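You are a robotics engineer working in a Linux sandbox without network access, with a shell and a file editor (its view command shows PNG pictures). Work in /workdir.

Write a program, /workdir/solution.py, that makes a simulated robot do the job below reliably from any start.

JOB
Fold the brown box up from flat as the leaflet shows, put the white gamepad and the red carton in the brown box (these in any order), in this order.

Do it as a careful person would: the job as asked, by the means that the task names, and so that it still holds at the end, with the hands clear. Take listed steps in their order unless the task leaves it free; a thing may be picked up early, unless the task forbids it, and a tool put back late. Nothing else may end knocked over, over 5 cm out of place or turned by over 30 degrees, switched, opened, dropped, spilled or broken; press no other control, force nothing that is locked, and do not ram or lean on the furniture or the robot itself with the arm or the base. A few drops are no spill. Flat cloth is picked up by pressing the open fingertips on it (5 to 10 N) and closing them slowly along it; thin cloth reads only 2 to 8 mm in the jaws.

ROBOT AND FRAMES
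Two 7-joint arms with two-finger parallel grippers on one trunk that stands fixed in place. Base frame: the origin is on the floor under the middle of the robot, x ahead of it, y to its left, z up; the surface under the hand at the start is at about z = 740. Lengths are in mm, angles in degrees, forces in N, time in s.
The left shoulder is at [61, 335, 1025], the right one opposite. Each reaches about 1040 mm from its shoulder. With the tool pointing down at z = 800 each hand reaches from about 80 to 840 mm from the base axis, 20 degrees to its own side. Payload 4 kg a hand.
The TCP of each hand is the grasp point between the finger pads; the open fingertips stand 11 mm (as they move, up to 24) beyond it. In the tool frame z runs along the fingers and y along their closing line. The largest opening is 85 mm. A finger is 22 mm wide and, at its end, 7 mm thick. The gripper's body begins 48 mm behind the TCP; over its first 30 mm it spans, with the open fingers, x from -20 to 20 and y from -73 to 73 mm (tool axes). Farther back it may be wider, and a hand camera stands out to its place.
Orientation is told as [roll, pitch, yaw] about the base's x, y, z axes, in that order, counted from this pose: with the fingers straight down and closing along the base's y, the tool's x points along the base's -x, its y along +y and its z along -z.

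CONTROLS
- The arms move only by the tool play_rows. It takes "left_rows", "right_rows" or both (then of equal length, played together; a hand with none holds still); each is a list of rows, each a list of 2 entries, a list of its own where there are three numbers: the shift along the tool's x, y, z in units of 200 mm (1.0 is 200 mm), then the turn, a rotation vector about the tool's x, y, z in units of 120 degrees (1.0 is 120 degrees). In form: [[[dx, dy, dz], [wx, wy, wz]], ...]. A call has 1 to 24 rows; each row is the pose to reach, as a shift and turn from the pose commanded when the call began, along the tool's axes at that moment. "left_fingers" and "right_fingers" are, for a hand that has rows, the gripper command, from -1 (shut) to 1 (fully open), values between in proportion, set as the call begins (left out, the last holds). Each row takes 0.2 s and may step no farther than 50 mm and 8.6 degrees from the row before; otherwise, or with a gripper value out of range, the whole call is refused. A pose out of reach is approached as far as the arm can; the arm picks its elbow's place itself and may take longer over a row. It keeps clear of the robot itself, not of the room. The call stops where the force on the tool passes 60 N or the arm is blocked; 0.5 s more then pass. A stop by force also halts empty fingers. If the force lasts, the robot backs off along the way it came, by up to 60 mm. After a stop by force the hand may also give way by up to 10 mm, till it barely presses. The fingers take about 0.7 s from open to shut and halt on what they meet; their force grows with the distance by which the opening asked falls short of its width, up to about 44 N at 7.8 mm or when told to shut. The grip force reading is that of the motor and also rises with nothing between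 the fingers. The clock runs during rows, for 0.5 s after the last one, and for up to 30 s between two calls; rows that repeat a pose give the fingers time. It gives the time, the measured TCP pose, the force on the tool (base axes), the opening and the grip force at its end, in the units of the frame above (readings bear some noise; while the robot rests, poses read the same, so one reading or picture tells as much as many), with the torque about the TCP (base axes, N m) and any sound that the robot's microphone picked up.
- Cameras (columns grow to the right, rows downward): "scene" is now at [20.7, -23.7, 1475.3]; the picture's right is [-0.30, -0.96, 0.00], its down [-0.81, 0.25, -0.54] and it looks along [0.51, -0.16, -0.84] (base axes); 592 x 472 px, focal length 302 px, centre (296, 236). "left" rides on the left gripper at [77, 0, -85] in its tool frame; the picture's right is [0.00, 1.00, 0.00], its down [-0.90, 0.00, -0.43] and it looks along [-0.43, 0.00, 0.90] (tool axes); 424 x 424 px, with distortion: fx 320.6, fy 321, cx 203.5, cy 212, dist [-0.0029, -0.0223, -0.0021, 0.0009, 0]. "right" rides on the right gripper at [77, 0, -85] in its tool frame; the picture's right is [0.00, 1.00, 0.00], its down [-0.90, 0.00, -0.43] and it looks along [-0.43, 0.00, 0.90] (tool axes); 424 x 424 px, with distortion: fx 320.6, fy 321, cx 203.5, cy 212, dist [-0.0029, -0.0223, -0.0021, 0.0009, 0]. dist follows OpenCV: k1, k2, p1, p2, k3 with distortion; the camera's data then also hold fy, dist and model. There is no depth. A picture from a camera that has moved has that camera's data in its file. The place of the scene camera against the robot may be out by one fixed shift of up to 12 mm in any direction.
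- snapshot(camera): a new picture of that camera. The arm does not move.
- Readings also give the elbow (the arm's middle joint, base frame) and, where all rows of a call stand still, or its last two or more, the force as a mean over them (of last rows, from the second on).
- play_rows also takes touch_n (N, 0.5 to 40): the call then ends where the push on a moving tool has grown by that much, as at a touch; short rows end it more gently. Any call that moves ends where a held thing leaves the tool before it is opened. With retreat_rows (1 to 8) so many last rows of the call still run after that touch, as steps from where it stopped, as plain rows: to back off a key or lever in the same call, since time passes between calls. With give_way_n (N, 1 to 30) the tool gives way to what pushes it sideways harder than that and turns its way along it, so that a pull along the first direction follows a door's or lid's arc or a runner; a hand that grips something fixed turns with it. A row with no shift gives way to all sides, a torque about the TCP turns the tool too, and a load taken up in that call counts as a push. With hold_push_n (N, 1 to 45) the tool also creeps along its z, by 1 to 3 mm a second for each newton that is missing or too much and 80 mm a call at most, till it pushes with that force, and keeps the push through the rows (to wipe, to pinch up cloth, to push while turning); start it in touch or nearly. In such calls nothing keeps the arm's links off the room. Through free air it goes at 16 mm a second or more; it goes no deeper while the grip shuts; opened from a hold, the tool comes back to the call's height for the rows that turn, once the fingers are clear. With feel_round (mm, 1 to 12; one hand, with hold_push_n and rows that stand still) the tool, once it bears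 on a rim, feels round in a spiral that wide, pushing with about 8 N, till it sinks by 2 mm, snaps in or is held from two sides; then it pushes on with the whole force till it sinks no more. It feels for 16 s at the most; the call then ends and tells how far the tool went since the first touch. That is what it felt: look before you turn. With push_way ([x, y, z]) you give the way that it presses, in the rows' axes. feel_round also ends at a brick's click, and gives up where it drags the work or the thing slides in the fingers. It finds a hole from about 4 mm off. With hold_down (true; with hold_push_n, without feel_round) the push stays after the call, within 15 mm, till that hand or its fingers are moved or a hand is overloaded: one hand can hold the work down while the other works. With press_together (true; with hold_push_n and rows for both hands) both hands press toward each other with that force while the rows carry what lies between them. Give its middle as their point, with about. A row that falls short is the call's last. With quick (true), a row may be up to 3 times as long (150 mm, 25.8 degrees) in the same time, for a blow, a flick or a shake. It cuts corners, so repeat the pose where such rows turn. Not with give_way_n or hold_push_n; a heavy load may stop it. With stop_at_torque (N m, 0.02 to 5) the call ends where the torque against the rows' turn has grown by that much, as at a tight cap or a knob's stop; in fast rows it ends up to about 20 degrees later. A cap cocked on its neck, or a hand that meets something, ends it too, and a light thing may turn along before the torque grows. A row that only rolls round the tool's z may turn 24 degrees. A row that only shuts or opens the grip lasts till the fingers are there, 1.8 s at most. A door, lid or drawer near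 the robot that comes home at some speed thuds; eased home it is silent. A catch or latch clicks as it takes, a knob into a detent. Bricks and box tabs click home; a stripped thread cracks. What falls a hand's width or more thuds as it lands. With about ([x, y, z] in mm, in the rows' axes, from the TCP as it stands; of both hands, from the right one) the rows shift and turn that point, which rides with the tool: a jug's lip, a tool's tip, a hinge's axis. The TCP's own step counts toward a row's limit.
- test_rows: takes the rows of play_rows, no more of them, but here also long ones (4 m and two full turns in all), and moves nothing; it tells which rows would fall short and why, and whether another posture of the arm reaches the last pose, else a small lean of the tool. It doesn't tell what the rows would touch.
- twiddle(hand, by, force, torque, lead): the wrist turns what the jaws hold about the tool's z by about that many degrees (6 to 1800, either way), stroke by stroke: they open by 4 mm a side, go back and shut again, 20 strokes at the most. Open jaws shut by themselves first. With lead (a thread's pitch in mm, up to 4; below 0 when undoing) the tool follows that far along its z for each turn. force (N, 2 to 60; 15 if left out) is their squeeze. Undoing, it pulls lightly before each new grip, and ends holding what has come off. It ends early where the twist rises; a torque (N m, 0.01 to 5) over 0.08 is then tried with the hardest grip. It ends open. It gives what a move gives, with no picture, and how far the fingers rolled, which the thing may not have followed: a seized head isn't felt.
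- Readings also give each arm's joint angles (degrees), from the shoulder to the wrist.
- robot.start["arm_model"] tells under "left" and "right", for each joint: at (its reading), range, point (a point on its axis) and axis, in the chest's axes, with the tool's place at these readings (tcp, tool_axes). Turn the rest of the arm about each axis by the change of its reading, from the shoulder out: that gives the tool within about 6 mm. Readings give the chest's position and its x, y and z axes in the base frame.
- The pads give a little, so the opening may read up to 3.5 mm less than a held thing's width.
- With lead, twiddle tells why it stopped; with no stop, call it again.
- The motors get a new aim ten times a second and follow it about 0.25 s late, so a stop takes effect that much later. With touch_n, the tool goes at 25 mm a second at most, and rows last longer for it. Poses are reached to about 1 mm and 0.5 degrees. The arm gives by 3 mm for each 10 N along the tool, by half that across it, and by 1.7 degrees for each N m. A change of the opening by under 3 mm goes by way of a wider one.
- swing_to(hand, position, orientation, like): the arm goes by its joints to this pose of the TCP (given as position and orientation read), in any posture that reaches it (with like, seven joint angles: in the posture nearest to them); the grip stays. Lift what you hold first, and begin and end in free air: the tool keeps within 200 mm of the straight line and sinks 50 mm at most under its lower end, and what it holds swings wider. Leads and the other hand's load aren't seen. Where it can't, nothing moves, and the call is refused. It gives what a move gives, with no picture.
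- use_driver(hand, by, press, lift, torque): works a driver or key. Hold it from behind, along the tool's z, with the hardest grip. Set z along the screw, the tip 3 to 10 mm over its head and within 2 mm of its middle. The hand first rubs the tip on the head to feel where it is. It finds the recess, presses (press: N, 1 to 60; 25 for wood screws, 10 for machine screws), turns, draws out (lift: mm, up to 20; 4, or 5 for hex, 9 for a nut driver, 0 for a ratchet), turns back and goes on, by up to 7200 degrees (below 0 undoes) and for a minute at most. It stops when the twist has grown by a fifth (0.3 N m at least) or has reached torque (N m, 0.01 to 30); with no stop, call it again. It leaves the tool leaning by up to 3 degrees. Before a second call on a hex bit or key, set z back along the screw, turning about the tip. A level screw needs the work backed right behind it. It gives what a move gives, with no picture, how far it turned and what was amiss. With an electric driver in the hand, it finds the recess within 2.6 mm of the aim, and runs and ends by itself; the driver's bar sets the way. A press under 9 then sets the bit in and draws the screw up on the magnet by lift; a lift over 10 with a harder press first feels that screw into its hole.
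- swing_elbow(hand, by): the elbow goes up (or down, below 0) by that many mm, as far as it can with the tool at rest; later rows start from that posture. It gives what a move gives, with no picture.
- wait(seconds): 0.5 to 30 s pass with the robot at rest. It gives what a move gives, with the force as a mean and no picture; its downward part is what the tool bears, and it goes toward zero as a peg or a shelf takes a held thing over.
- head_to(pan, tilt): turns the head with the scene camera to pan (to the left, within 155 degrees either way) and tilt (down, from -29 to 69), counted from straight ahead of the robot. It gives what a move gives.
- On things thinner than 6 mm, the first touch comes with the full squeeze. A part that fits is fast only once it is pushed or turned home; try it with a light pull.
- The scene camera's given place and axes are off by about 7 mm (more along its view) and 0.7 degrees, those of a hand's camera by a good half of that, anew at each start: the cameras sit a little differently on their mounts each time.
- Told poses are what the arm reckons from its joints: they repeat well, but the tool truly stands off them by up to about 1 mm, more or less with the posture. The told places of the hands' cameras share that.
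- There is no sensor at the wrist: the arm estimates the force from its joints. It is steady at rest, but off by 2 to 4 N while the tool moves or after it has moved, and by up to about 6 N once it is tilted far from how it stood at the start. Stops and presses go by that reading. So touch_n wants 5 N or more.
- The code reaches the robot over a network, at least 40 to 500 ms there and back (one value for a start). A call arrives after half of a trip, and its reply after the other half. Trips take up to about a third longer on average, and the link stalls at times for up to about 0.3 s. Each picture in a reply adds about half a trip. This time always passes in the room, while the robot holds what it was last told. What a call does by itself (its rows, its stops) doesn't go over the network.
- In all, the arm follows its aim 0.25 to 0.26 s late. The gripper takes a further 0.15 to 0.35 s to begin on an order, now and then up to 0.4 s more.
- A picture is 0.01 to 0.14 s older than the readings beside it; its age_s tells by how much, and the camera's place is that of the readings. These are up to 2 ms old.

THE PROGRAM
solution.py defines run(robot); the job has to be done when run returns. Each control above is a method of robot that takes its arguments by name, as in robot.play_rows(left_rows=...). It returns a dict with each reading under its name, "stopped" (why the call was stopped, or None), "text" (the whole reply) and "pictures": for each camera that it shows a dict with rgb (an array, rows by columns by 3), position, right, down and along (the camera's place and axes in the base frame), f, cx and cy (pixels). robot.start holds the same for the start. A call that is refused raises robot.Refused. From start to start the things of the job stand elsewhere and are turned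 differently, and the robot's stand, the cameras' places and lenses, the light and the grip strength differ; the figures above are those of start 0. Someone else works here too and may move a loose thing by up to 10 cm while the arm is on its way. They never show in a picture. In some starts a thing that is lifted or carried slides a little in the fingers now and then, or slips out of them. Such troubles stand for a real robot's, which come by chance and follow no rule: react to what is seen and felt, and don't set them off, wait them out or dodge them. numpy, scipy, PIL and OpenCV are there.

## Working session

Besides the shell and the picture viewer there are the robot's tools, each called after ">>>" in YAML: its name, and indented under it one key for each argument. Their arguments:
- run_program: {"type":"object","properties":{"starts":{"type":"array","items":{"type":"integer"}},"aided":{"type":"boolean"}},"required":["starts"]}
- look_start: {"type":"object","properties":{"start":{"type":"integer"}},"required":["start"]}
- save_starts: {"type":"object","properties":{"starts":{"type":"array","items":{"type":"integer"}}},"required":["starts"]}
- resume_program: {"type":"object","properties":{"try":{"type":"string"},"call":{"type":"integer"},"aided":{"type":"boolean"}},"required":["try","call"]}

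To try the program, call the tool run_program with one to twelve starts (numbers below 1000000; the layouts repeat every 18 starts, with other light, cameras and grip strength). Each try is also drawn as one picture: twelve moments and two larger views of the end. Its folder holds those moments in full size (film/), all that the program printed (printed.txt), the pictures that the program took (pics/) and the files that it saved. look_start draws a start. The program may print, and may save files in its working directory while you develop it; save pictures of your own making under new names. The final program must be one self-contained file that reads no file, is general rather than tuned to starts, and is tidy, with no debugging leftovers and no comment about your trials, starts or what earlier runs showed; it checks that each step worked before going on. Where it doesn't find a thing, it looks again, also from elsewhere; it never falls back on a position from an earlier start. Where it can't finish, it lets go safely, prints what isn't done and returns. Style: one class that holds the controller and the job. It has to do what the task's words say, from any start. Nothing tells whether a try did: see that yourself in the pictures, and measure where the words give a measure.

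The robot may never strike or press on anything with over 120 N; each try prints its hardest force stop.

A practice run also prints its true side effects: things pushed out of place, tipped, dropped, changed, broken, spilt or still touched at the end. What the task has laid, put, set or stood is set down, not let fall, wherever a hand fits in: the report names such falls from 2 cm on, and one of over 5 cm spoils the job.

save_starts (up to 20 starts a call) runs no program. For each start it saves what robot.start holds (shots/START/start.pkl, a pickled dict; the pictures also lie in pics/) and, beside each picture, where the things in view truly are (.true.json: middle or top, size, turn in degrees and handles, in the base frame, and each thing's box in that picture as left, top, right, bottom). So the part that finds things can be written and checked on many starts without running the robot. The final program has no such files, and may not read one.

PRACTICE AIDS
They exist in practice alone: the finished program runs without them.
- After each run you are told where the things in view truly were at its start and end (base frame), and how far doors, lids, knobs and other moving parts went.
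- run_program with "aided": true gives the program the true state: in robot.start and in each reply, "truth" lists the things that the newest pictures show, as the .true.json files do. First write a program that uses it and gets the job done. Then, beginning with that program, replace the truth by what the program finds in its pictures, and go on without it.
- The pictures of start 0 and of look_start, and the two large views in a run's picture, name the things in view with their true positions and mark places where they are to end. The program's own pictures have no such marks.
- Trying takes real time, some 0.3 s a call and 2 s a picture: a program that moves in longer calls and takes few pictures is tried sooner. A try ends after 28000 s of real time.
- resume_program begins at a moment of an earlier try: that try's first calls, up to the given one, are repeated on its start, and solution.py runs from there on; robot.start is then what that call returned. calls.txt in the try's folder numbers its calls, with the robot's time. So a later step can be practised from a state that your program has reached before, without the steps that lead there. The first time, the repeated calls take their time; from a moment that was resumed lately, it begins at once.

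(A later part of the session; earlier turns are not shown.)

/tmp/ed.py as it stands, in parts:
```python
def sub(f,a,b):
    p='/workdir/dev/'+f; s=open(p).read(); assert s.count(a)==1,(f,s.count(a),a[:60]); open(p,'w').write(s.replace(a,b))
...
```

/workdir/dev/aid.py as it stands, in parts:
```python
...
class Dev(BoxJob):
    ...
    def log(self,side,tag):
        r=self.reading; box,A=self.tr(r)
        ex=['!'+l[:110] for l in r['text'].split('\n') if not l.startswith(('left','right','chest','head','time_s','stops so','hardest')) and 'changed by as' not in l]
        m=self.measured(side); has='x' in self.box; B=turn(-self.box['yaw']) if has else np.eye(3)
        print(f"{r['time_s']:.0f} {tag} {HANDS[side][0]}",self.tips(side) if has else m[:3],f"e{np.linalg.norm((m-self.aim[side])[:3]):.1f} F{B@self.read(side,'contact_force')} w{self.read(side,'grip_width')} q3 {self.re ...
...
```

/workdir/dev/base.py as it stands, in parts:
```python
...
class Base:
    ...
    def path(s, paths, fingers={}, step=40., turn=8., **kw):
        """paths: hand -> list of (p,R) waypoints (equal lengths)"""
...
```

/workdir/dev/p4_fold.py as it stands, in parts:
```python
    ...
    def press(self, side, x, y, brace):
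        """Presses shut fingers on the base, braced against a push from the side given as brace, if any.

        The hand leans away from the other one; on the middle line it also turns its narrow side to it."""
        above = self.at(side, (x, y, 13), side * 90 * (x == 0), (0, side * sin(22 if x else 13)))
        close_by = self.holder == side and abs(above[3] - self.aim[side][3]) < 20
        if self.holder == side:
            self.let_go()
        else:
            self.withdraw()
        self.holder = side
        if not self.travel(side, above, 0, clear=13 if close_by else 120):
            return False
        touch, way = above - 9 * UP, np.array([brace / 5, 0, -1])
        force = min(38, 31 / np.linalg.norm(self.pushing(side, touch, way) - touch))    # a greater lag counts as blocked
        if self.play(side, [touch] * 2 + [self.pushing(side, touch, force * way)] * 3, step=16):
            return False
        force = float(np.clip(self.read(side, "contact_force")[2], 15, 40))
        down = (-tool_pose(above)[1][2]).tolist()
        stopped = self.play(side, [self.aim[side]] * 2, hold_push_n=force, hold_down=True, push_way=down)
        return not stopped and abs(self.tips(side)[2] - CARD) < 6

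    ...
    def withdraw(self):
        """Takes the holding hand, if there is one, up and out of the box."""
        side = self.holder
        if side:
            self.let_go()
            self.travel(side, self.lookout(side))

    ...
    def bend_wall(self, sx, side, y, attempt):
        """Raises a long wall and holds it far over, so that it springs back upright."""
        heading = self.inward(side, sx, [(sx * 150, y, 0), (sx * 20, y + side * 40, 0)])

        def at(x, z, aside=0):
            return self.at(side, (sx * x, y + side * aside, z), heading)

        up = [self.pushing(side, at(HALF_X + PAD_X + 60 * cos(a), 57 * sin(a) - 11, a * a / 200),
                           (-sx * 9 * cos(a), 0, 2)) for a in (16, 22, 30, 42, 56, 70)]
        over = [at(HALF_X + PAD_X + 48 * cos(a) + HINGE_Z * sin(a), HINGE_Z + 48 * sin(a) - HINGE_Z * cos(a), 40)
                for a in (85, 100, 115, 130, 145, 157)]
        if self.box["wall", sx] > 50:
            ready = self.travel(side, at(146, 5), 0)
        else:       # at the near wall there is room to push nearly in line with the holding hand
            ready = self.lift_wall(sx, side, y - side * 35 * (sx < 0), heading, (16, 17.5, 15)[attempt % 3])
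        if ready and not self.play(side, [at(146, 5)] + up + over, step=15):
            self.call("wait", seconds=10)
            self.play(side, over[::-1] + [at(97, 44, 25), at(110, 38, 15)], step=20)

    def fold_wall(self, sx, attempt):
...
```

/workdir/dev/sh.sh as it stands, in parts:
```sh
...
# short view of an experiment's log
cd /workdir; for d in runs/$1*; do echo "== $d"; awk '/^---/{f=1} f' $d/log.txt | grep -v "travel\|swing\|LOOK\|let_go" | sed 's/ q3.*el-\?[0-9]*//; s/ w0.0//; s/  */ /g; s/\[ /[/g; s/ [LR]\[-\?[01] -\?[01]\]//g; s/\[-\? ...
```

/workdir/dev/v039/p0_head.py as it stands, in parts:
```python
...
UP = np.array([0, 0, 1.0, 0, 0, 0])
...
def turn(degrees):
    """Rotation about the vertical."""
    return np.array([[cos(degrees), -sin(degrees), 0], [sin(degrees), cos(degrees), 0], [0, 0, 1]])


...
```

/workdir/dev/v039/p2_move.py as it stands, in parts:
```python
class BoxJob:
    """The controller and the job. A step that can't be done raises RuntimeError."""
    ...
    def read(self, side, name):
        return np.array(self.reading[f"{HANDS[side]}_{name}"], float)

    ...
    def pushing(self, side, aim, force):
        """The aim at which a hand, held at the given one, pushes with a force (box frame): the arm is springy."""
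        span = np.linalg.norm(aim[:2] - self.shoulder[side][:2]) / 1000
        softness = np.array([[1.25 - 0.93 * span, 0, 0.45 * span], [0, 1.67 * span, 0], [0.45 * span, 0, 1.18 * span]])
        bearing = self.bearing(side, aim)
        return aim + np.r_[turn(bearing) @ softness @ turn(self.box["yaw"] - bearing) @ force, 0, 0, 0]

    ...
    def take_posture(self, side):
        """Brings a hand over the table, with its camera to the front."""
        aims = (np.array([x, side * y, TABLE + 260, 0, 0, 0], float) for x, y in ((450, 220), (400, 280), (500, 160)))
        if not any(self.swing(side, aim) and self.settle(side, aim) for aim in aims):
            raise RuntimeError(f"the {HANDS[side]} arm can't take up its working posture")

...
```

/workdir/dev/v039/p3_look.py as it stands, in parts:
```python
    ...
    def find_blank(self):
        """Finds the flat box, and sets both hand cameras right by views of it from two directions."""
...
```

```bash
cd /workdir; for s in 45 68 51 62; do echo "== $s"; tail -9 runs/040_start$s/log.txt | cut -c1-230; done
```

```text
== 45
140 swing:press l [ 34.7  22.5 120.7] e0.9 F[0.3 0.5 2. ] w0.0 q3 8 q7 -31 el172 F0 N0 L[0 0|40 1 1] R[0 0|38 1 1] [ 0.7  3.  -0.1]
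146 press l [35.6 21.8  3.1] e30.4 F[ 7.2 -2.2 26.1] w0.0 q3 3 q7 -23 el169 F0 N0 L[0 0|40 1 1] R[0 0|38 1 1] [-0.3  3.3 -0.1]
  LOOK 10 r t146 s0.93 [ 0.5  3.1 -0.1] est F0 N0 L[0 0|41 0] R[0 0|40 0] true F0 N0 L[0 0|40 1 1] R[0 0|38 1 1]
151 swing:lift_edge r [-147.2   10.2  139.9] e0.3 F[ 0.6  1.7 -1. ] w0.0 q3 10 q7 -1 el-224 F0 N0 L[0 0|40 1 1] R[0 0|38 1 1] [ 0.5  3.1 -0.1]
155 lift_edge r [-139.7   10.1   -0.5] e4.8 F[-8.   0.9  4.7] w0.0 q3 8 q7 1 el-191 F0 N0 L[0 0|40 1 1] R[0 0|38 1 1] [ 0.5  3.1 -0.1]
158 lift_edge r [-104.9    9.7   45.3] e0.9 F[0.1 2.4 0.1] w0.0 q3 8 q7 0 el-196 F1 N0 L[0 0|39 1 1] R[0 0|38 1 1] [ 4.6  2.8 -0.1]
158 holder l [36.6 22.6  2.8] e30.2 F[ 7.7 -0.4 26.7] w0.0 q3 3 q7 -23 el169 F1 N0 L[0 0|39 1 1] R[0 0|38 1 1] [ 4.6  2.8 -0.1]
163 swing:survey r [ -35.6 -110.9  220.4] e1.1 F[ 1.4  3.1 -0.8] w85.3 q3 9 q7 15 el-284 F1 N0 L[0 0|39 1 1] R[0 0|38 1 1] [ 4.6  2.8 -0.1]
  LOOK 11 r t163 s0.88 [ 0.6  2.3 -0.6] est F0 N43 L[0 -15|41 0] R[0 -11|39 0] true F1 N0 L[0 0|39 1 1] R[0 0|38 1 1]
== 68
161 swing:press r [ 34.7 -21.9 119.5] e0.6 F[-1.  -2.   0.3] w0.0 q3 8 q7 -23 el-198 F0 N0 L[0 0|38 1 1] R[0 0|39 1 1] [1.9 1.4 0.2]
165 press r [ 34.9 -21.6   2.7] e29.9 F[ 5.9 -2.7 31.7] w0.0 q3 0 q7 -12 el-200 F0 N0 L[0 0|38 1 1] R[0 0|39 1 1] [1.9 1.4 0.2]
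  LOOK 10 l t168 s0.94 [ 1.8 -0.3  0.4] est F0 N0 L[0 0|39 0] R[0 0|40 0] true F0 N0 L[0 0|38 1 1] R[0 0|39 1 1]
172 swing:lift_edge l [-147.   -10.   140.4] e0.4 F[-0.6  1.4  1.9] w0.0 q3 12 q7 -8 el205 F0 N0 L[0 0|38 1 1] R[0 0|39 1 1] [ 1.8 -0.3  0.4]
176 lift_edge l [-138.4   -9.7   -0.3] e3.7 F[-7.7  0.2  2.9] w0.0 q3 8 q7 -6 el158 F0 N0 L[0 0|38 1 1] R[0 0|39 1 1] [ 1.8 -0.3  0.4]
178 lift_edge l [-132.4   -9.1   14.7] e0.0 F[0.2 0.1 1.3] w0.0 q3 9 q7 -6 el161 F1 N0 L[0 0|37 1 1] R[0 0|38 1 1] [ 7.5 -1.5 -0.6] !stopped in row 7 (right hand): the force on the tool passed its limit at 60 N (the readings are f
178 holder r [ 37.1 -21.5   6.5] e34.6 F[-2.5 -1.8  5.1] w14.0 q3 0 q7 -12 el-201 F1 N0 L[0 0|37 1 1] R[0 0|38 1 1] [ 7.5 -1.5 -0.6] !stopped in row 7 (right hand): the force on the tool passed its limit at 60 N (the readings are 
181 swing:survey l [-34.7 110.5 220.2] e0.6 F[-1.4 -0.5 -2. ] w84.8 q3 11 q7 7 el270 F1 N0 L[0 0|37 1 1] R[0 0|38 1 1] [ 8.1 -0.3 -0.6]
  LOOK 11 l t181 s0.92 [ 1.5  0.5 -0.2] est F0 N0 L[0 0|38 0] R[0 -15|40 0] true F1 N0 L[0 0|37 1 1] R[0 0|38 1 1]
== 51
152 swing:press r [ 35.1 -22.4 119.7] e0.5 F[-2.   0.3 -0.5] w0.0 q3 8 q7 -32 el-248 F0 N0 L[0 0|39 1 1] R[0 0|39 1 1] [ 0.3  1.5 -0.6]
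156 press r [ 33.9 -22.1   1.7] e27.7 F[ 2.1 -1.1 35.7] w0.0 q3 -8 q7 -19 el-273 F0 N0 L[0 0|39 1 1] R[0 0|39 1 1] [ 0.3  1.5 -0.6]
  LOOK 10 l t159 s0.93 [ 0.3 -0.7 -0.5] est F0 N0 L[0 0|40 0] R[0 0|40 0] true F0 N0 L[0 0|39 1 1] R[0 0|39 1 1]
163 swing:lift_edge l [-147.3  -10.1  140.2] e0.4 F[ 0.6  1.4 -0.6] w0.0 q3 11 q7 9 el176 F0 N0 L[0 0|39 1 1] R[0 0|39 1 1] [ 0.3 -0.7 -0.5]
167 lift_edge l [-140.   -10.4   -0.1] e5.0 F[-8.4  1.6  2.9] w0.0 q3 8 q7 10 el129 F0 N0 L[0 0|39 1 1] R[0 0|39 1 1] [ 0.3 -0.7 -0.5]
169 lift_edge l [-134.1   -8.8   19.6] e0.0 F[ 0.7  0.2 -0.4] w0.0 q3 8 q7 9 el132 F1 N2 L[0 0|37 1 1] R[0 0|38 1 1] [ 6.7 -0.6 -0.5] !stopped in row 7 (right hand): the force on the tool passed its limit at 60 N (the readings are
169 holder r [ 35.2 -23.4   4.4] e30.7 F[-1.2 -2.   1.4] w8.3 q3 -8 q7 -19 el-275 F1 N2 L[0 0|37 1 1] R[0 0|38 1 1] [ 6.7 -0.6 -0.5] !stopped in row 7 (right hand): the force on the tool passed its limit at 60 N (the readings are 
173 swing:survey l [-35.5 110.5 220. ] e0.6 F[-0.5  0.8 -0.2] w85.2 q3 8 q7 24 el231 F1 N2 L[0 0|37 1 1] R[0 0|37 1 1] [ 7.   2.2 -0.5]
  LOOK 11 l t173 s0.92 [ 0.3 -0.2  0.3] est F0 N0 L[0 1|38 0] R[0 -15|40 0] true F1 N2 L[0 0|37 1 1] R[0 0|37 1 1]
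== 62
123 swing:press r [ 35.8 -22.2 120.1] e0.8 F[ 0.4 -0.9  1.1] w0.0 q3 10 q7 9 el-217 F0 N0 L[0 0|39 1 1] R[0 0|39 1 1] [0.8 2.2 0.4]
128 press r [ 35.  -21.8   2.5] e26.8 F[ 9.7  3.8 38.5] w0.0 q3 -1 q7 28 el-215 F0 N0 L[0 0|39 1 1] R[0 0|39 1 1] [0.8 2.2 0.4]
  LOOK 10 l t131 s0.93 [1.1 0.8 0.6] est F0 N0 L[0 0|40 0] R[0 0|40 0] true F0 N0 L[0 0|39 1 1] R[0 0|39 1 1]
135 swing:lift_edge l [-147.3  -10.8  139.8] e0.8 F[ 1.7 -0.6 -0.9] w0.0 q3 11 q7 -60 el180 F0 N0 L[0 0|39 1 1] R[0 0|39 1 1] [1.1 0.8 0.6]
139 lift_edge l [-138.6   -9.6    0.3] e3.9 F[-5.9 -0.   2.2] w0.0 q3 7 q7 -55 el98 F0 N0 L[0 0|39 1 1] R[0 0|39 1 1] [1.1 0.8 0.6]
142 lift_edge l [-118.4   -9.7   47.2] e14.3 F[-20.5   4.4  14.6] w0.0 q3 8 q7 -53 el127 F0 N48 L[0 -1|39 1 1] R[0 -1|38 1 1] [1.1 0.8 0.6]
142 holder r [ 35.  -23.2   2.5] e26.6 F[ 9.6  2.5 38.3] w0.0 q3 -1 q7 28 el-215 F0 N48 L[0 -1|39 1 1] R[0 -1|38 1 1] [1.1 0.8 0.6]
147 swing:survey l [-35.4 110.6 219.9] e0.7 F[-0.  -0.3 -1.2] w85.1 q3 11 q7 -68 el302 F0 N20 L[0 -1|38 1 1] R[0 -1|38 1 1] [1.1 0.8 0.6]
  LOOK 11 l t147 s0.93 [1.4 0.8 0.7] est F0 N33 L[0 -5|39 0] R[0 -15|40 0] true F0 N20 L[0 -1|38 1 1] R[0 -1|38 1 1]
```

```bash
cd /workdir; for d in runs/039_start*; do echo "== $d"; awk '/CALIB/{f=1} f' $d/log.txt | awk '/fold_ear/{exit} 1' | grep " press \|lift_edge\|lift_wall\|STEP" | sed 's/ q3.*el-\?[0-9]*//; s/ w0.0//; s/  */ /g; s/\[ /[/g; s/ [LR]\[[^]]*\]//g' | cut -c1-110 | head -7; done
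```

```text
== runs/039_start40
46 press l [34.6 47.3 2. ] e29.0 F[8.1 0.2 29.7] F0 N0 [1.6 0.7 -0.2]
46 press l [34.6 47.3 2. ] e29.0 F[8.1 0.2 29.9] F0 N0 [1.6 0.7 -0.2]
48 travel:lift_edge r [-27. -106.8 220.5] e0.8 F[1.4 1.2 0.3] F0 N0 [2. 1.4 -0.2]
50 swing:lift_edge r [-147.5 35.1 140.1] e0.5 F[1.5 -1.1 1.1] F0 N0 [1. 1.2 -0.2]
52 travel:lift_edge r [-147.4 34.8 11.9] e0.5 F[0.2 -0.9 -0.3] F0 N0 [1. 1.2 -0.2]
54 lift_edge r [-139.1 34.2 0.1] e5.9 F[-7. 0.6 1.7] F0 N0 [2. 1.4 -0.2]
56 lift_edge r [-112.1 34.5 51.4] e11.6 F[-15.2 -5.2 13.8] F0 N55 [2. 1.4 -0.2]
== runs/039_start41
46 press r [34.2 -22.2 2.6] e21.1 F[14.7 4.6 39.6] F0 N0 [1.4 1.4 -0.8]
47 press r [34.2 -22.3 2.6] e21.1 F[15. 4. 39.4] F0 N0 [1.4 1.4 -0.8]
49 travel:lift_edge l [-28.5 106.1 220.7] e0.7 F[0.1 -0.6 -2.3] F0 N0 [1.9 -2.9 -0.7]
50 swing:lift_edge l [-147.7 -10.3 139.3] e1.0 F[-0.4 -0.4 -0.7] F0 N0 [1.9 -2.9 -0.7]
52 travel:lift_edge l [-147.3 -9.5 11.9] e0.6 F[-0.4 -0.8 -1. ] F0 N0 [1.9 -2.9 -0.7]
54 lift_edge l [-138.6 -9.5 -0.3] e4.9 F[-7.3 -0.3 1.7] F0 N0 [1.9 -2.9 -0.7]
57 lift_edge l [-116.2 -9.8 48.4] e13.7 F[-19.2 3.8 13.1] F0 N50 [2.1 -3.9 -0.7]
== runs/039_start45
53 press l [35.3 22.2 3. ] e30.2 F[4.8 2.3 28.8] F0 N0 [0.3 2.1 0. ]
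54 press l [35.2 22.3 3. ] e30.1 F[4.6 2.3 28.8] F0 N0 [0.3 2.1 0. ]
57 travel:lift_edge r [-29.2 -102.8 220.3] e0.4 F[0.1 2.2 -0.5] F0 N0 [0.7 3.4 -0. ]
59 swing:lift_edge r [-147.4 9.9 140. ] e0.4 F[0.2 1.8 1.2] F0 N0 [0.7 3.4 -0. ]
61 travel:lift_edge r [-147.9 10.3 12.1] e0.9 F[0.5 1.6 0.9] F0 N0 [0.7 3.4 -0. ]
64 lift_edge r [-139.6 10.6 -0.4] e5.6 F[-6.9 3.4 2.4] F0 N0 [0.7 3.4 -0. ]
66 lift_edge r [-136.7 9.9 2.8] e0.0 F[-0.9 0.5 1.8] F0 N0 [4.8 3.1 -0. ] !stopped in row 5 (left hand): the f
== runs/039_start51
50 press r [34.4 -22.3 1.9] e28.0 F[6. -1.7 35.1] F0 N0 [0.5 -0. 0.1]
51 press r [34.4 -22.3 1.9] e28.0 F[5.8 -1.6 34.9] F0 N0 [0.5 -0. 0.1]
54 travel:lift_edge l [-22.9 124.7 220.3] e0.6 F[1. 1.6 -0.8] F0 N0 [0.2 -0.7 0.1]
56 swing:lift_edge l [-147.2 -9.9 140.2] e0.3 F[-0.1 0.8 0.3] F0 N0 [0.2 -0.7 0.1]
58 travel:lift_edge l [-146.5 -9.3 11.6] e1.0 F[-0.2 -0.2 -1.4] F0 N0 [0.2 -0.7 0.1]
60 lift_edge l [-140. -9.7 -0.2] e5.8 F[-9.4 0.2 3.3] F0 N0 [0.2 -0.7 0.1]
63 lift_edge l [-113.1 -9.1 49.7] e9.3 F[-17.6 1.3 14.2] F1 N51 [3. -0.9 0.1]
== runs/039_start54
47 press l [35.4 22.2 2.9] e30.2 F[8.3 -1.8 35.7] F0 N0 [0.3 0.5 -0.4]
48 press l [35.3 22.2 2.9] e30.2 F[8.4 -1.8 35.8] F0 N0 [0.3 0.5 -0.4]
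50 travel:lift_edge r [-48.8 -111.3 220.4] e1.0 F[0.9 -0.8 0.9] F0 N0 [0.6 1.6 -0.4]
53 swing:lift_edge r [-147.5 9.6 139.5] e0.8 F[2. 0.3 0.7] F0 N0 [0.6 1.6 -0.4]
54 travel:lift_edge r [-147.6 9.4 11.9] e0.9 F[0.3 -0.6 0.6] F0 N0 [0.6 1.6 -0.4]
57 lift_edge r [-140.3 9.9 -0.1] e6.6 F[-8.7 -0.7 3.3] F0 N0 [0.6 1.6 -0.4]
59 lift_edge r [-118.8 9.8 48. ] e14.6 F[-19.7 -5.1 15.3] F0 N49 [0.6 1.6 -0.4]
== runs/039_start55
47 press l [34.5 21.7 2.7] e28.0 F[4.5 0.9 33.3] F0 N0 [0.4 -0.4 -0.3]
48 press l [34.5 21.7 2.7] e28.0 F[4.5 1. 33.2] F0 N0 [0.4 -0.4 -0.3]
50 travel:lift_edge r [-26.6 -117.1 220.6] e1.0 F[-0.5 1.9 0.5] F0 N0 [0.5 0.3 -0.3]
52 swing:lift_edge r [-147.3 10.5 140.1] e0.6 F[1.2 0.4 0.2] F0 N0 [0.5 0.3 -0.3]
54 travel:lift_edge r [-147.4 10. 11.8] e0.5 F[-0.4 0.2 1.2] F0 N0 [0.5 0.3 -0.3]
56 lift_edge r [-139.4 10.3 0.4] e6.0 F[-7.9 1.1 4.9] F0 N0 [0.5 0.3 -0.3]
58 lift_edge r [-115. 9.7 48.7] e12.2 F[-19.3 1.2 16.3] F1 N49 [3.4 0.6 -0.3]
== runs/039_start57
56 press r [34.7 -21.6 2.3] e29.3 F[4.9 1.4 34.1] F0 N0 [1.3 0.2 0.4]
57 press r [34.7 -21.6 2.3] e29.3 F[5. 1.6 33.9] F0 N0 [1.3 0.2 0.4]
60 travel:lift_edge l [-35.2 115.4 219.8] e0.6 F[0.5 -0.2 0.7] F0 N0 [0.8 -2. 0.4]
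62 swing:lift_edge l [-147.5 -10.5 140.1] e0.7 F[-0.8 1.1 0.7] F0 N0 [0.8 -2. 0.4]
64 travel:lift_edge l [-147. -10.4 12.3] e0.5 F[-0.4 0.1 0.8] F0 N0 [0.8 -2. 0.4]
67 lift_edge l [-138.8 -10.5 -0.4] e5.4 F[-6.8 0.4 3.7] F0 N0 [0.8 -2. 0.4]
69 lift_edge l [-115. -9.7 48.7] e13.0 F[-19.5 2.6 18.4] F0 N51 [2.6 -1. -0.6]
== runs/039_start62
47 press r [35.3 -22. 2.7] e27.1 F[8.4 1.6 37.5] F0 N0 [1.6 1. 0.2]
48 press r [35.3 -22. 2.7] e27.1 F[8.6 1.8 37. ] F0 N0 [0.6 1.1 0.2]
51 travel:lift_edge l [-26.4 108.7 219.8] e0.4 F[-0.1 -0.5 -0.5] F0 N0 [0.9 -0.1 0.2]
53 swing:lift_edge l [-147.7 -10.3 139.8] e0.8 F[0.6 -0.4 -0.6] F0 N0 [0.9 -0.1 0.2]
55 travel:lift_edge l [-146.9 -9.6 11.8] e0.4 F[0.9 -0.4 -0.9] F0 N0 [0.9 -0.1 0.2]
57 lift_edge l [-138.5 -9.7 0.2] e4.4 F[-6.8 -0.7 3.5] F0 N0 [0.9 -0.1 0.2]
60 lift_edge l [-118.5 -9.6 46.8] e14.3 F[-20. 2.8 15.1] F0 N48 [0.9 -0.1 0.2]
== runs/039_start68
48 press r [34.8 -21.9 2.8] e29.8 F[6.5 -2.6 32.2] F0 N0 [2.1 0.5 -0.2]
49 press r [34.8 -21.9 2.8] e29.8 F[6.5 -2.7 32.5] F0 N0 [1.8 1.4 -0.2]
51 travel:lift_edge l [-27. 113.9 220.7] e1.2 F[-0.2 0.6 0.8] F0 N0 [2. -0.3 -0.2]
52 swing:lift_edge l [-147.2 -10.5 139.8] e0.5 F[0.7 1.5 1.1] F0 N0 [2. -0.3 -0.2]
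54 travel:lift_edge l [-147.5 -10. 12.2] e0.5 F[-0.5 -0.2 0.5] F0 N0 [2. -0.3 -0.2]
57 lift_edge l [-138.6 -9.7 -0.1] e4.8 F[-8.4 2.2 2.5] F0 N0 [2. -0.3 -0.2]
59 lift_edge l [-103.5 -10.2 44.1] e0.3 F[-0.6 0.8 -1.3] F1 N3 [5.5 -1.3 -0.2]
== runs/039_start71
46 press r [35.1 -47.5 3. ] e27.7 F[10.3 2.9 36.4] F0 N0 [-0.5 0.8 -0.3]
47 press r [35. -47.5 3. ] e27.6 F[10.4 2.9 36.4] F0 N0 [-0.5 0.8 -0.3]
49 travel:lift_edge l [-28.4 111.1 220.6] e1.0 F[-0.1 0.3 2.2] F0 N0 [-0.3 -0.3 -0.3]
51 swing:lift_edge l [-147.1 -34.4 140.1] e0.6 F[1.7 0.1 1.2] F0 N0 [-0.5 -1.3 -0.3]
53 travel:lift_edge l [-147.6 -34.1 12.4] e1.1 F[0.8 -0.1 0.7] F0 N0 [-0.5 -1.3 -0.3]
55 lift_edge l [-140.3 -34.4 0. ] e7.0 F[-7.9 0.6 4.6] F0 N0 [-0.5 -1.3 -0.3]
57 lift_edge l [-118.1 -34.6 48.6] e15.0 F[-18.6 5.6 15.8] F0 N50 [-0.5 -1.3 -0.3]
```

```bash
cd /workdir; sed -n 1,32p dev/v029/p4_fold.py; grep -h "blocked" runs/0[23]*/log.txt | sed 's/ q3.*el-\?[0-9]*//; s/  */ /g' | grep " press \| hold " | cut -c1-90 | head -12; echo; for d in runs/039_start*; do echo -n "$d: "; awk '/STEP fold_wall \(-1.*True/{f=1} f' $d/log.txt | awk '/fold_ear/{exit} 1' | grep "^[0-9]* press \|^[0-9]* lift_edge" | sed -n '2p;4p' | sed 's/ q3.*el-\?[0-9]*//; s/ w0.0//; s/  */ /g; s/\[ /[/g; s/ [LR]\[[^]]*\]//g' | cut -c1-100 | tr '\n' '|'; echo; done
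```

```text
    # ------------------------------------------------------- holding the box down

    def press(self, side, x, y, brace):
        """Presses shut fingers on the base, braced (N, along x) against a push to come.

        The hand leans away from the other one; on the middle line it also turns its narrow side to it."""
        above = self.at(side, (x, y, 13), side * 90 * (x == 0), (0, side * sin(22 if x else 13)))
        close_by = self.holder == side and abs(above[3] - self.aim[side][3]) < 20
        if self.holder == side:
            self.let_go()
        else:
            self.withdraw()
        self.holder = side
        if not self.travel(side, above, 0, clear=13 if close_by else 120):
            return False
        wanted = turn(self.box["yaw"]) @ [-brace, 0, 42]
        aims = [above - 9 * UP, above - 11 * UP, above - 26 * UP]
        for _ in range(3):
            if self.play(side, aims + aims[-1:], step=6):
                return False
            missing = wanted - self.read(side, "contact_force")
            here = self.measured(side)
            give = self.aim[side][:3] - here[:3] - missing / 1.7
            aims = [np.r_[here[:3] + give * min(1, 28 / np.linalg.norm(give)), above[3:]]]
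            if np.linalg.norm(aims[0] - self.aim[side]) < 3:
                break
        force = float(np.clip(self.read(side, "contact_force")[2], 15, 44))
        down = (-tool_pose(above)[1][2]).tolist()
        stopped = self.play(side, [self.aim[side]] * 2, hold_push_n=force, hold_down=True, push_way=down)
        return not stopped and abs(self.tips(side)[2] - CARD) < 6

    def let_go(self):
31 press l [38.1 42.5 5. ] e0.0 F[-1.4 -0. 3.2] w0.0 q7 -26 el217 F0 N0 [ 3. -2. 0.] stopp
43 press l [37.2 42.5 4.7] e0.0 F[-2. 0.6 3.3] w0.0 q7 -28 el214 F0 N0 [ 3. -1. 0.] stoppe
54 press l [37.6 42.3 4.8] e0.0 F[-3. 0.6 5.1] w0.0 q7 -28 el213 F0 N0 [ 2. -2. 0.] stoppe
65 press l [38.8 41.7 5. ] e0.0 F[-2.2 0.3 4.6] w0.0 q7 -28 el212 F0 N0 [ 4. -2. 0.] stopp
174 press r [ 34.4 -26.4 3. ] e0.0 F[ 2.3 -1.5 8.8] w0.0 F0 N0 L[0 0|37 1 1] R[0 0|37 1 1]
212 press r [ 27.3 -18.1 3. ] e0.0 F[ 0.6 -0. 11.4] w0.0 F0 N0 L[0 0|36 1 1] R[0 0|36 1 1]
229 press r [ 31.9 -24.2 3.6] e0.0 F[0.4 0.4 5.3] w0.0 F0 N0 L[0 0|36 1 1] R[0 0|36 1 1] [

runs/039_start40: 85 press l [-34.4 22.1 1.9] e24.1 F[-4.2 -1.5 34.3] F0 N87 [1.4 2. -0.5]|104 lift_edge r [119. -26. 48.3] e16.5 F[13.5 -3.9 7.2] F50 N87 [0.8 1.7 -0.4]|
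runs/039_start41: 96 press l [-34.3 -3.2 2.5] e23.7 F[-7. -2.2 35. ] F0 N88 [1.1 -4.4 -0.5]|119 lift_edge r [119.4 -51.6 47.2] e16.0 F[18.9 -6.3 12.6] F49 N88 [2.2 1.8 -0.7]|
runs/039_start45: 208 press l [-34.5 23.4 1.9] e28.5 F[-7. 1.2 35.3] w1.9 F1 N88 [1.6 2.9 -0.1]|228 lift_edge r [118.6 -25.7 49.5] e13.2 F[11.6 0.3 6.1] F51 N88 [1.2 2.9 -1.1]|
runs/039_start51: 102 press l [-34.6 21.7 2.8] e25.0 F[-5.9 0.4 32.7] F1 N88 [0.1 -1.3 -0.4]|124 lift_edge r [116.9 -26.4 46. ] e15.5 F[12.1 -6.6 8.7] F50 N87 [-0.9 2.2 -0.4]|
runs/039_start54: 89 press l [-34.9 22.2 2.9] e20.4 F[-8.6 0.3 36.2] F0 N89 [-0.1 2.5 -0.6]|110 lift_edge r [119.9 -25.5 47.3] e16.5 F[16.7 -3.4 9.1] F48 N89 [0.4 1.3 -0.6]|
runs/039_start55: 95 press r [-35.2 -22.7 3.2] e20.9 F[-8.6 1.1 36.1] F1 N88 [0.9 1. -0.8]|118 lift_edge l [117.7 26.2 47.7] e16.1 F[14.4 4.3 7.8] F52 N88 [0.5 -1.3 0.2]|
runs/039_start57: 110 press l [-35.1 21.8 1.9] e18.8 F[-7. 0.3 35.3] F0 N87 [0.8 -2. -0.1]|135 lift_edge r [119.4 -27.2 46.2] e17.8 F[16.7 -4. 8.2] F47 N87 [-0.2 1.3 -1.3]|
runs/039_start62: 89 press r [-35. -21.5 2.5] e18.1 F[-4.5 1.3 36.7] F0 N89 [2.1 0. 0.4]|110 lift_edge l [120.8 26.8 47.8] e16.3 F[15.4 4.1 9.4] F48 N89 [0.6 0.5 1.4]|
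runs/039_start68: 128 press l [-34.8 21.9 2.5] e21.8 F[-6.1 2.1 37.9] F1 N87 [2.2 -1. 0.4]|150 lift_edge r [118.1 -26. 47.5] e16.3 F[14.1 -8.3 8.4] F51 N87 [0.7 1.9 -0.6]|
runs/039_start71: 97 press l [-34.7 21.8 3. ] e22.1 F[-4.5 -1.1 37.7] F0 N89 [0.5 -1.3 -0.2]|118 lift_edge r [118.6 -26.5 47.9] e15.3 F[15.5 -2.5 7.4] F49 N89 [-0.8 1.6 -0.3]|
```

```bash
cd /workdir; cat dev/ed.py; python3 - <<'E'
import sys; sys.path.insert(0,'dev')
from ed import *
sub('dev/p4_fold.py','''        touch, way = above - 9 * UP, np.array([brace / 5, 0, -1])
        force = min(38, 31 / np.linalg.norm(self.pushing(side, touch, way) - touch))    # a greater lag counts as blocked
        if self.play(side, [touch] * 2 + [self.pushing(side, touch, force * way)] * 3, step=16):
            return False
''','''        touch = above - 9 * UP

        def capped(aim):        # with a greater lag the arm counts as blocked
            return touch + (aim - touch) * min(1, 31 / np.linalg.norm(aim - touch))

        if self.play(side, [touch] * 2 + [capped(self.pushing(side, touch, (brace * 8, 0, -38)))] * 3, step=16):
            return False
        felt = self.read(side, "contact_force") @ turn(self.box["yaw"])
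        lack = felt[2] / 3 + brace * felt[0]
        if x and lack > 1.5 and self.play(side, [capped(self.pushing(side, self.aim[side], (brace * lack, 0, 0)))] * 2):
            return False
''')
sub('dev/p4_fold.py','(16, 17.5, 15)[attempt % 3]','(14.5, 16.5, 13)[attempt % 3]')
E
cat > dev/x2.py <<'E'
class Dev2(Dev):
    def play(self,side,aims,*a,**k):
        by=traceback.extract_stack(limit=2)[0].name
        if by=='bend_wall': return 'x'
        if by=='lift_edge' and not k:
            for part in (aims[:3],aims[3:]):
                r=BoxJob.play(self,side,part); self.log(side,by)
                if r: break
            return r
        r=BoxJob.play(self,side,aims,*a,**k)
        if by=='press' and not k.get('hold_down') or r: self.log(side,by)
        return r
def run(robot):
    out=sys.stdout; sys.stdout=open('log.txt','w',buffering=1)
    e=Dev2(robot)
    try:
        for side in SIDES: e.take_posture(side)
        e.find_blank()
        print('---')
        e.fold_wall(-1,0)
        e.fold_wall(1,0)
        e.withdraw()
    except Exception as x:
        traceback.print_exc(file=sys.stdout)
    sys.stdout=out
E
dev/mk.sh < dev/x2.py
```

```text
def sub(f,a,b):
    p='/workdir/dev/'+f; s=open(p).read(); assert s.count(a)==1,(f,s.count(a),a[:60]); open(p,'w').write(s.replace(a,b))
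def between(f,a,b,new):
    p='/workdir/dev/'+f; s=open(p).read(); i=s.index(a); j=s.index(b,i+1) if b else len(s); open(p,'w').write(s[:i]+new+s[j:])Traceback (most recent call last):
  File "<stdin>", line 3, in <module>
  File "/workdir/dev/ed.py", line 2, in sub
    p='/workdir/dev/'+f; s=open(p).read(); assert s.count(a)==1,(f,s.count(a),a[:60]); open(p,'w').write(s.replace(a,b))
                           ~~~~^^^
FileNotFoundError: [Errno 2] No such file or directory: '/workdir/dev/dev/p4_fold.py'
```

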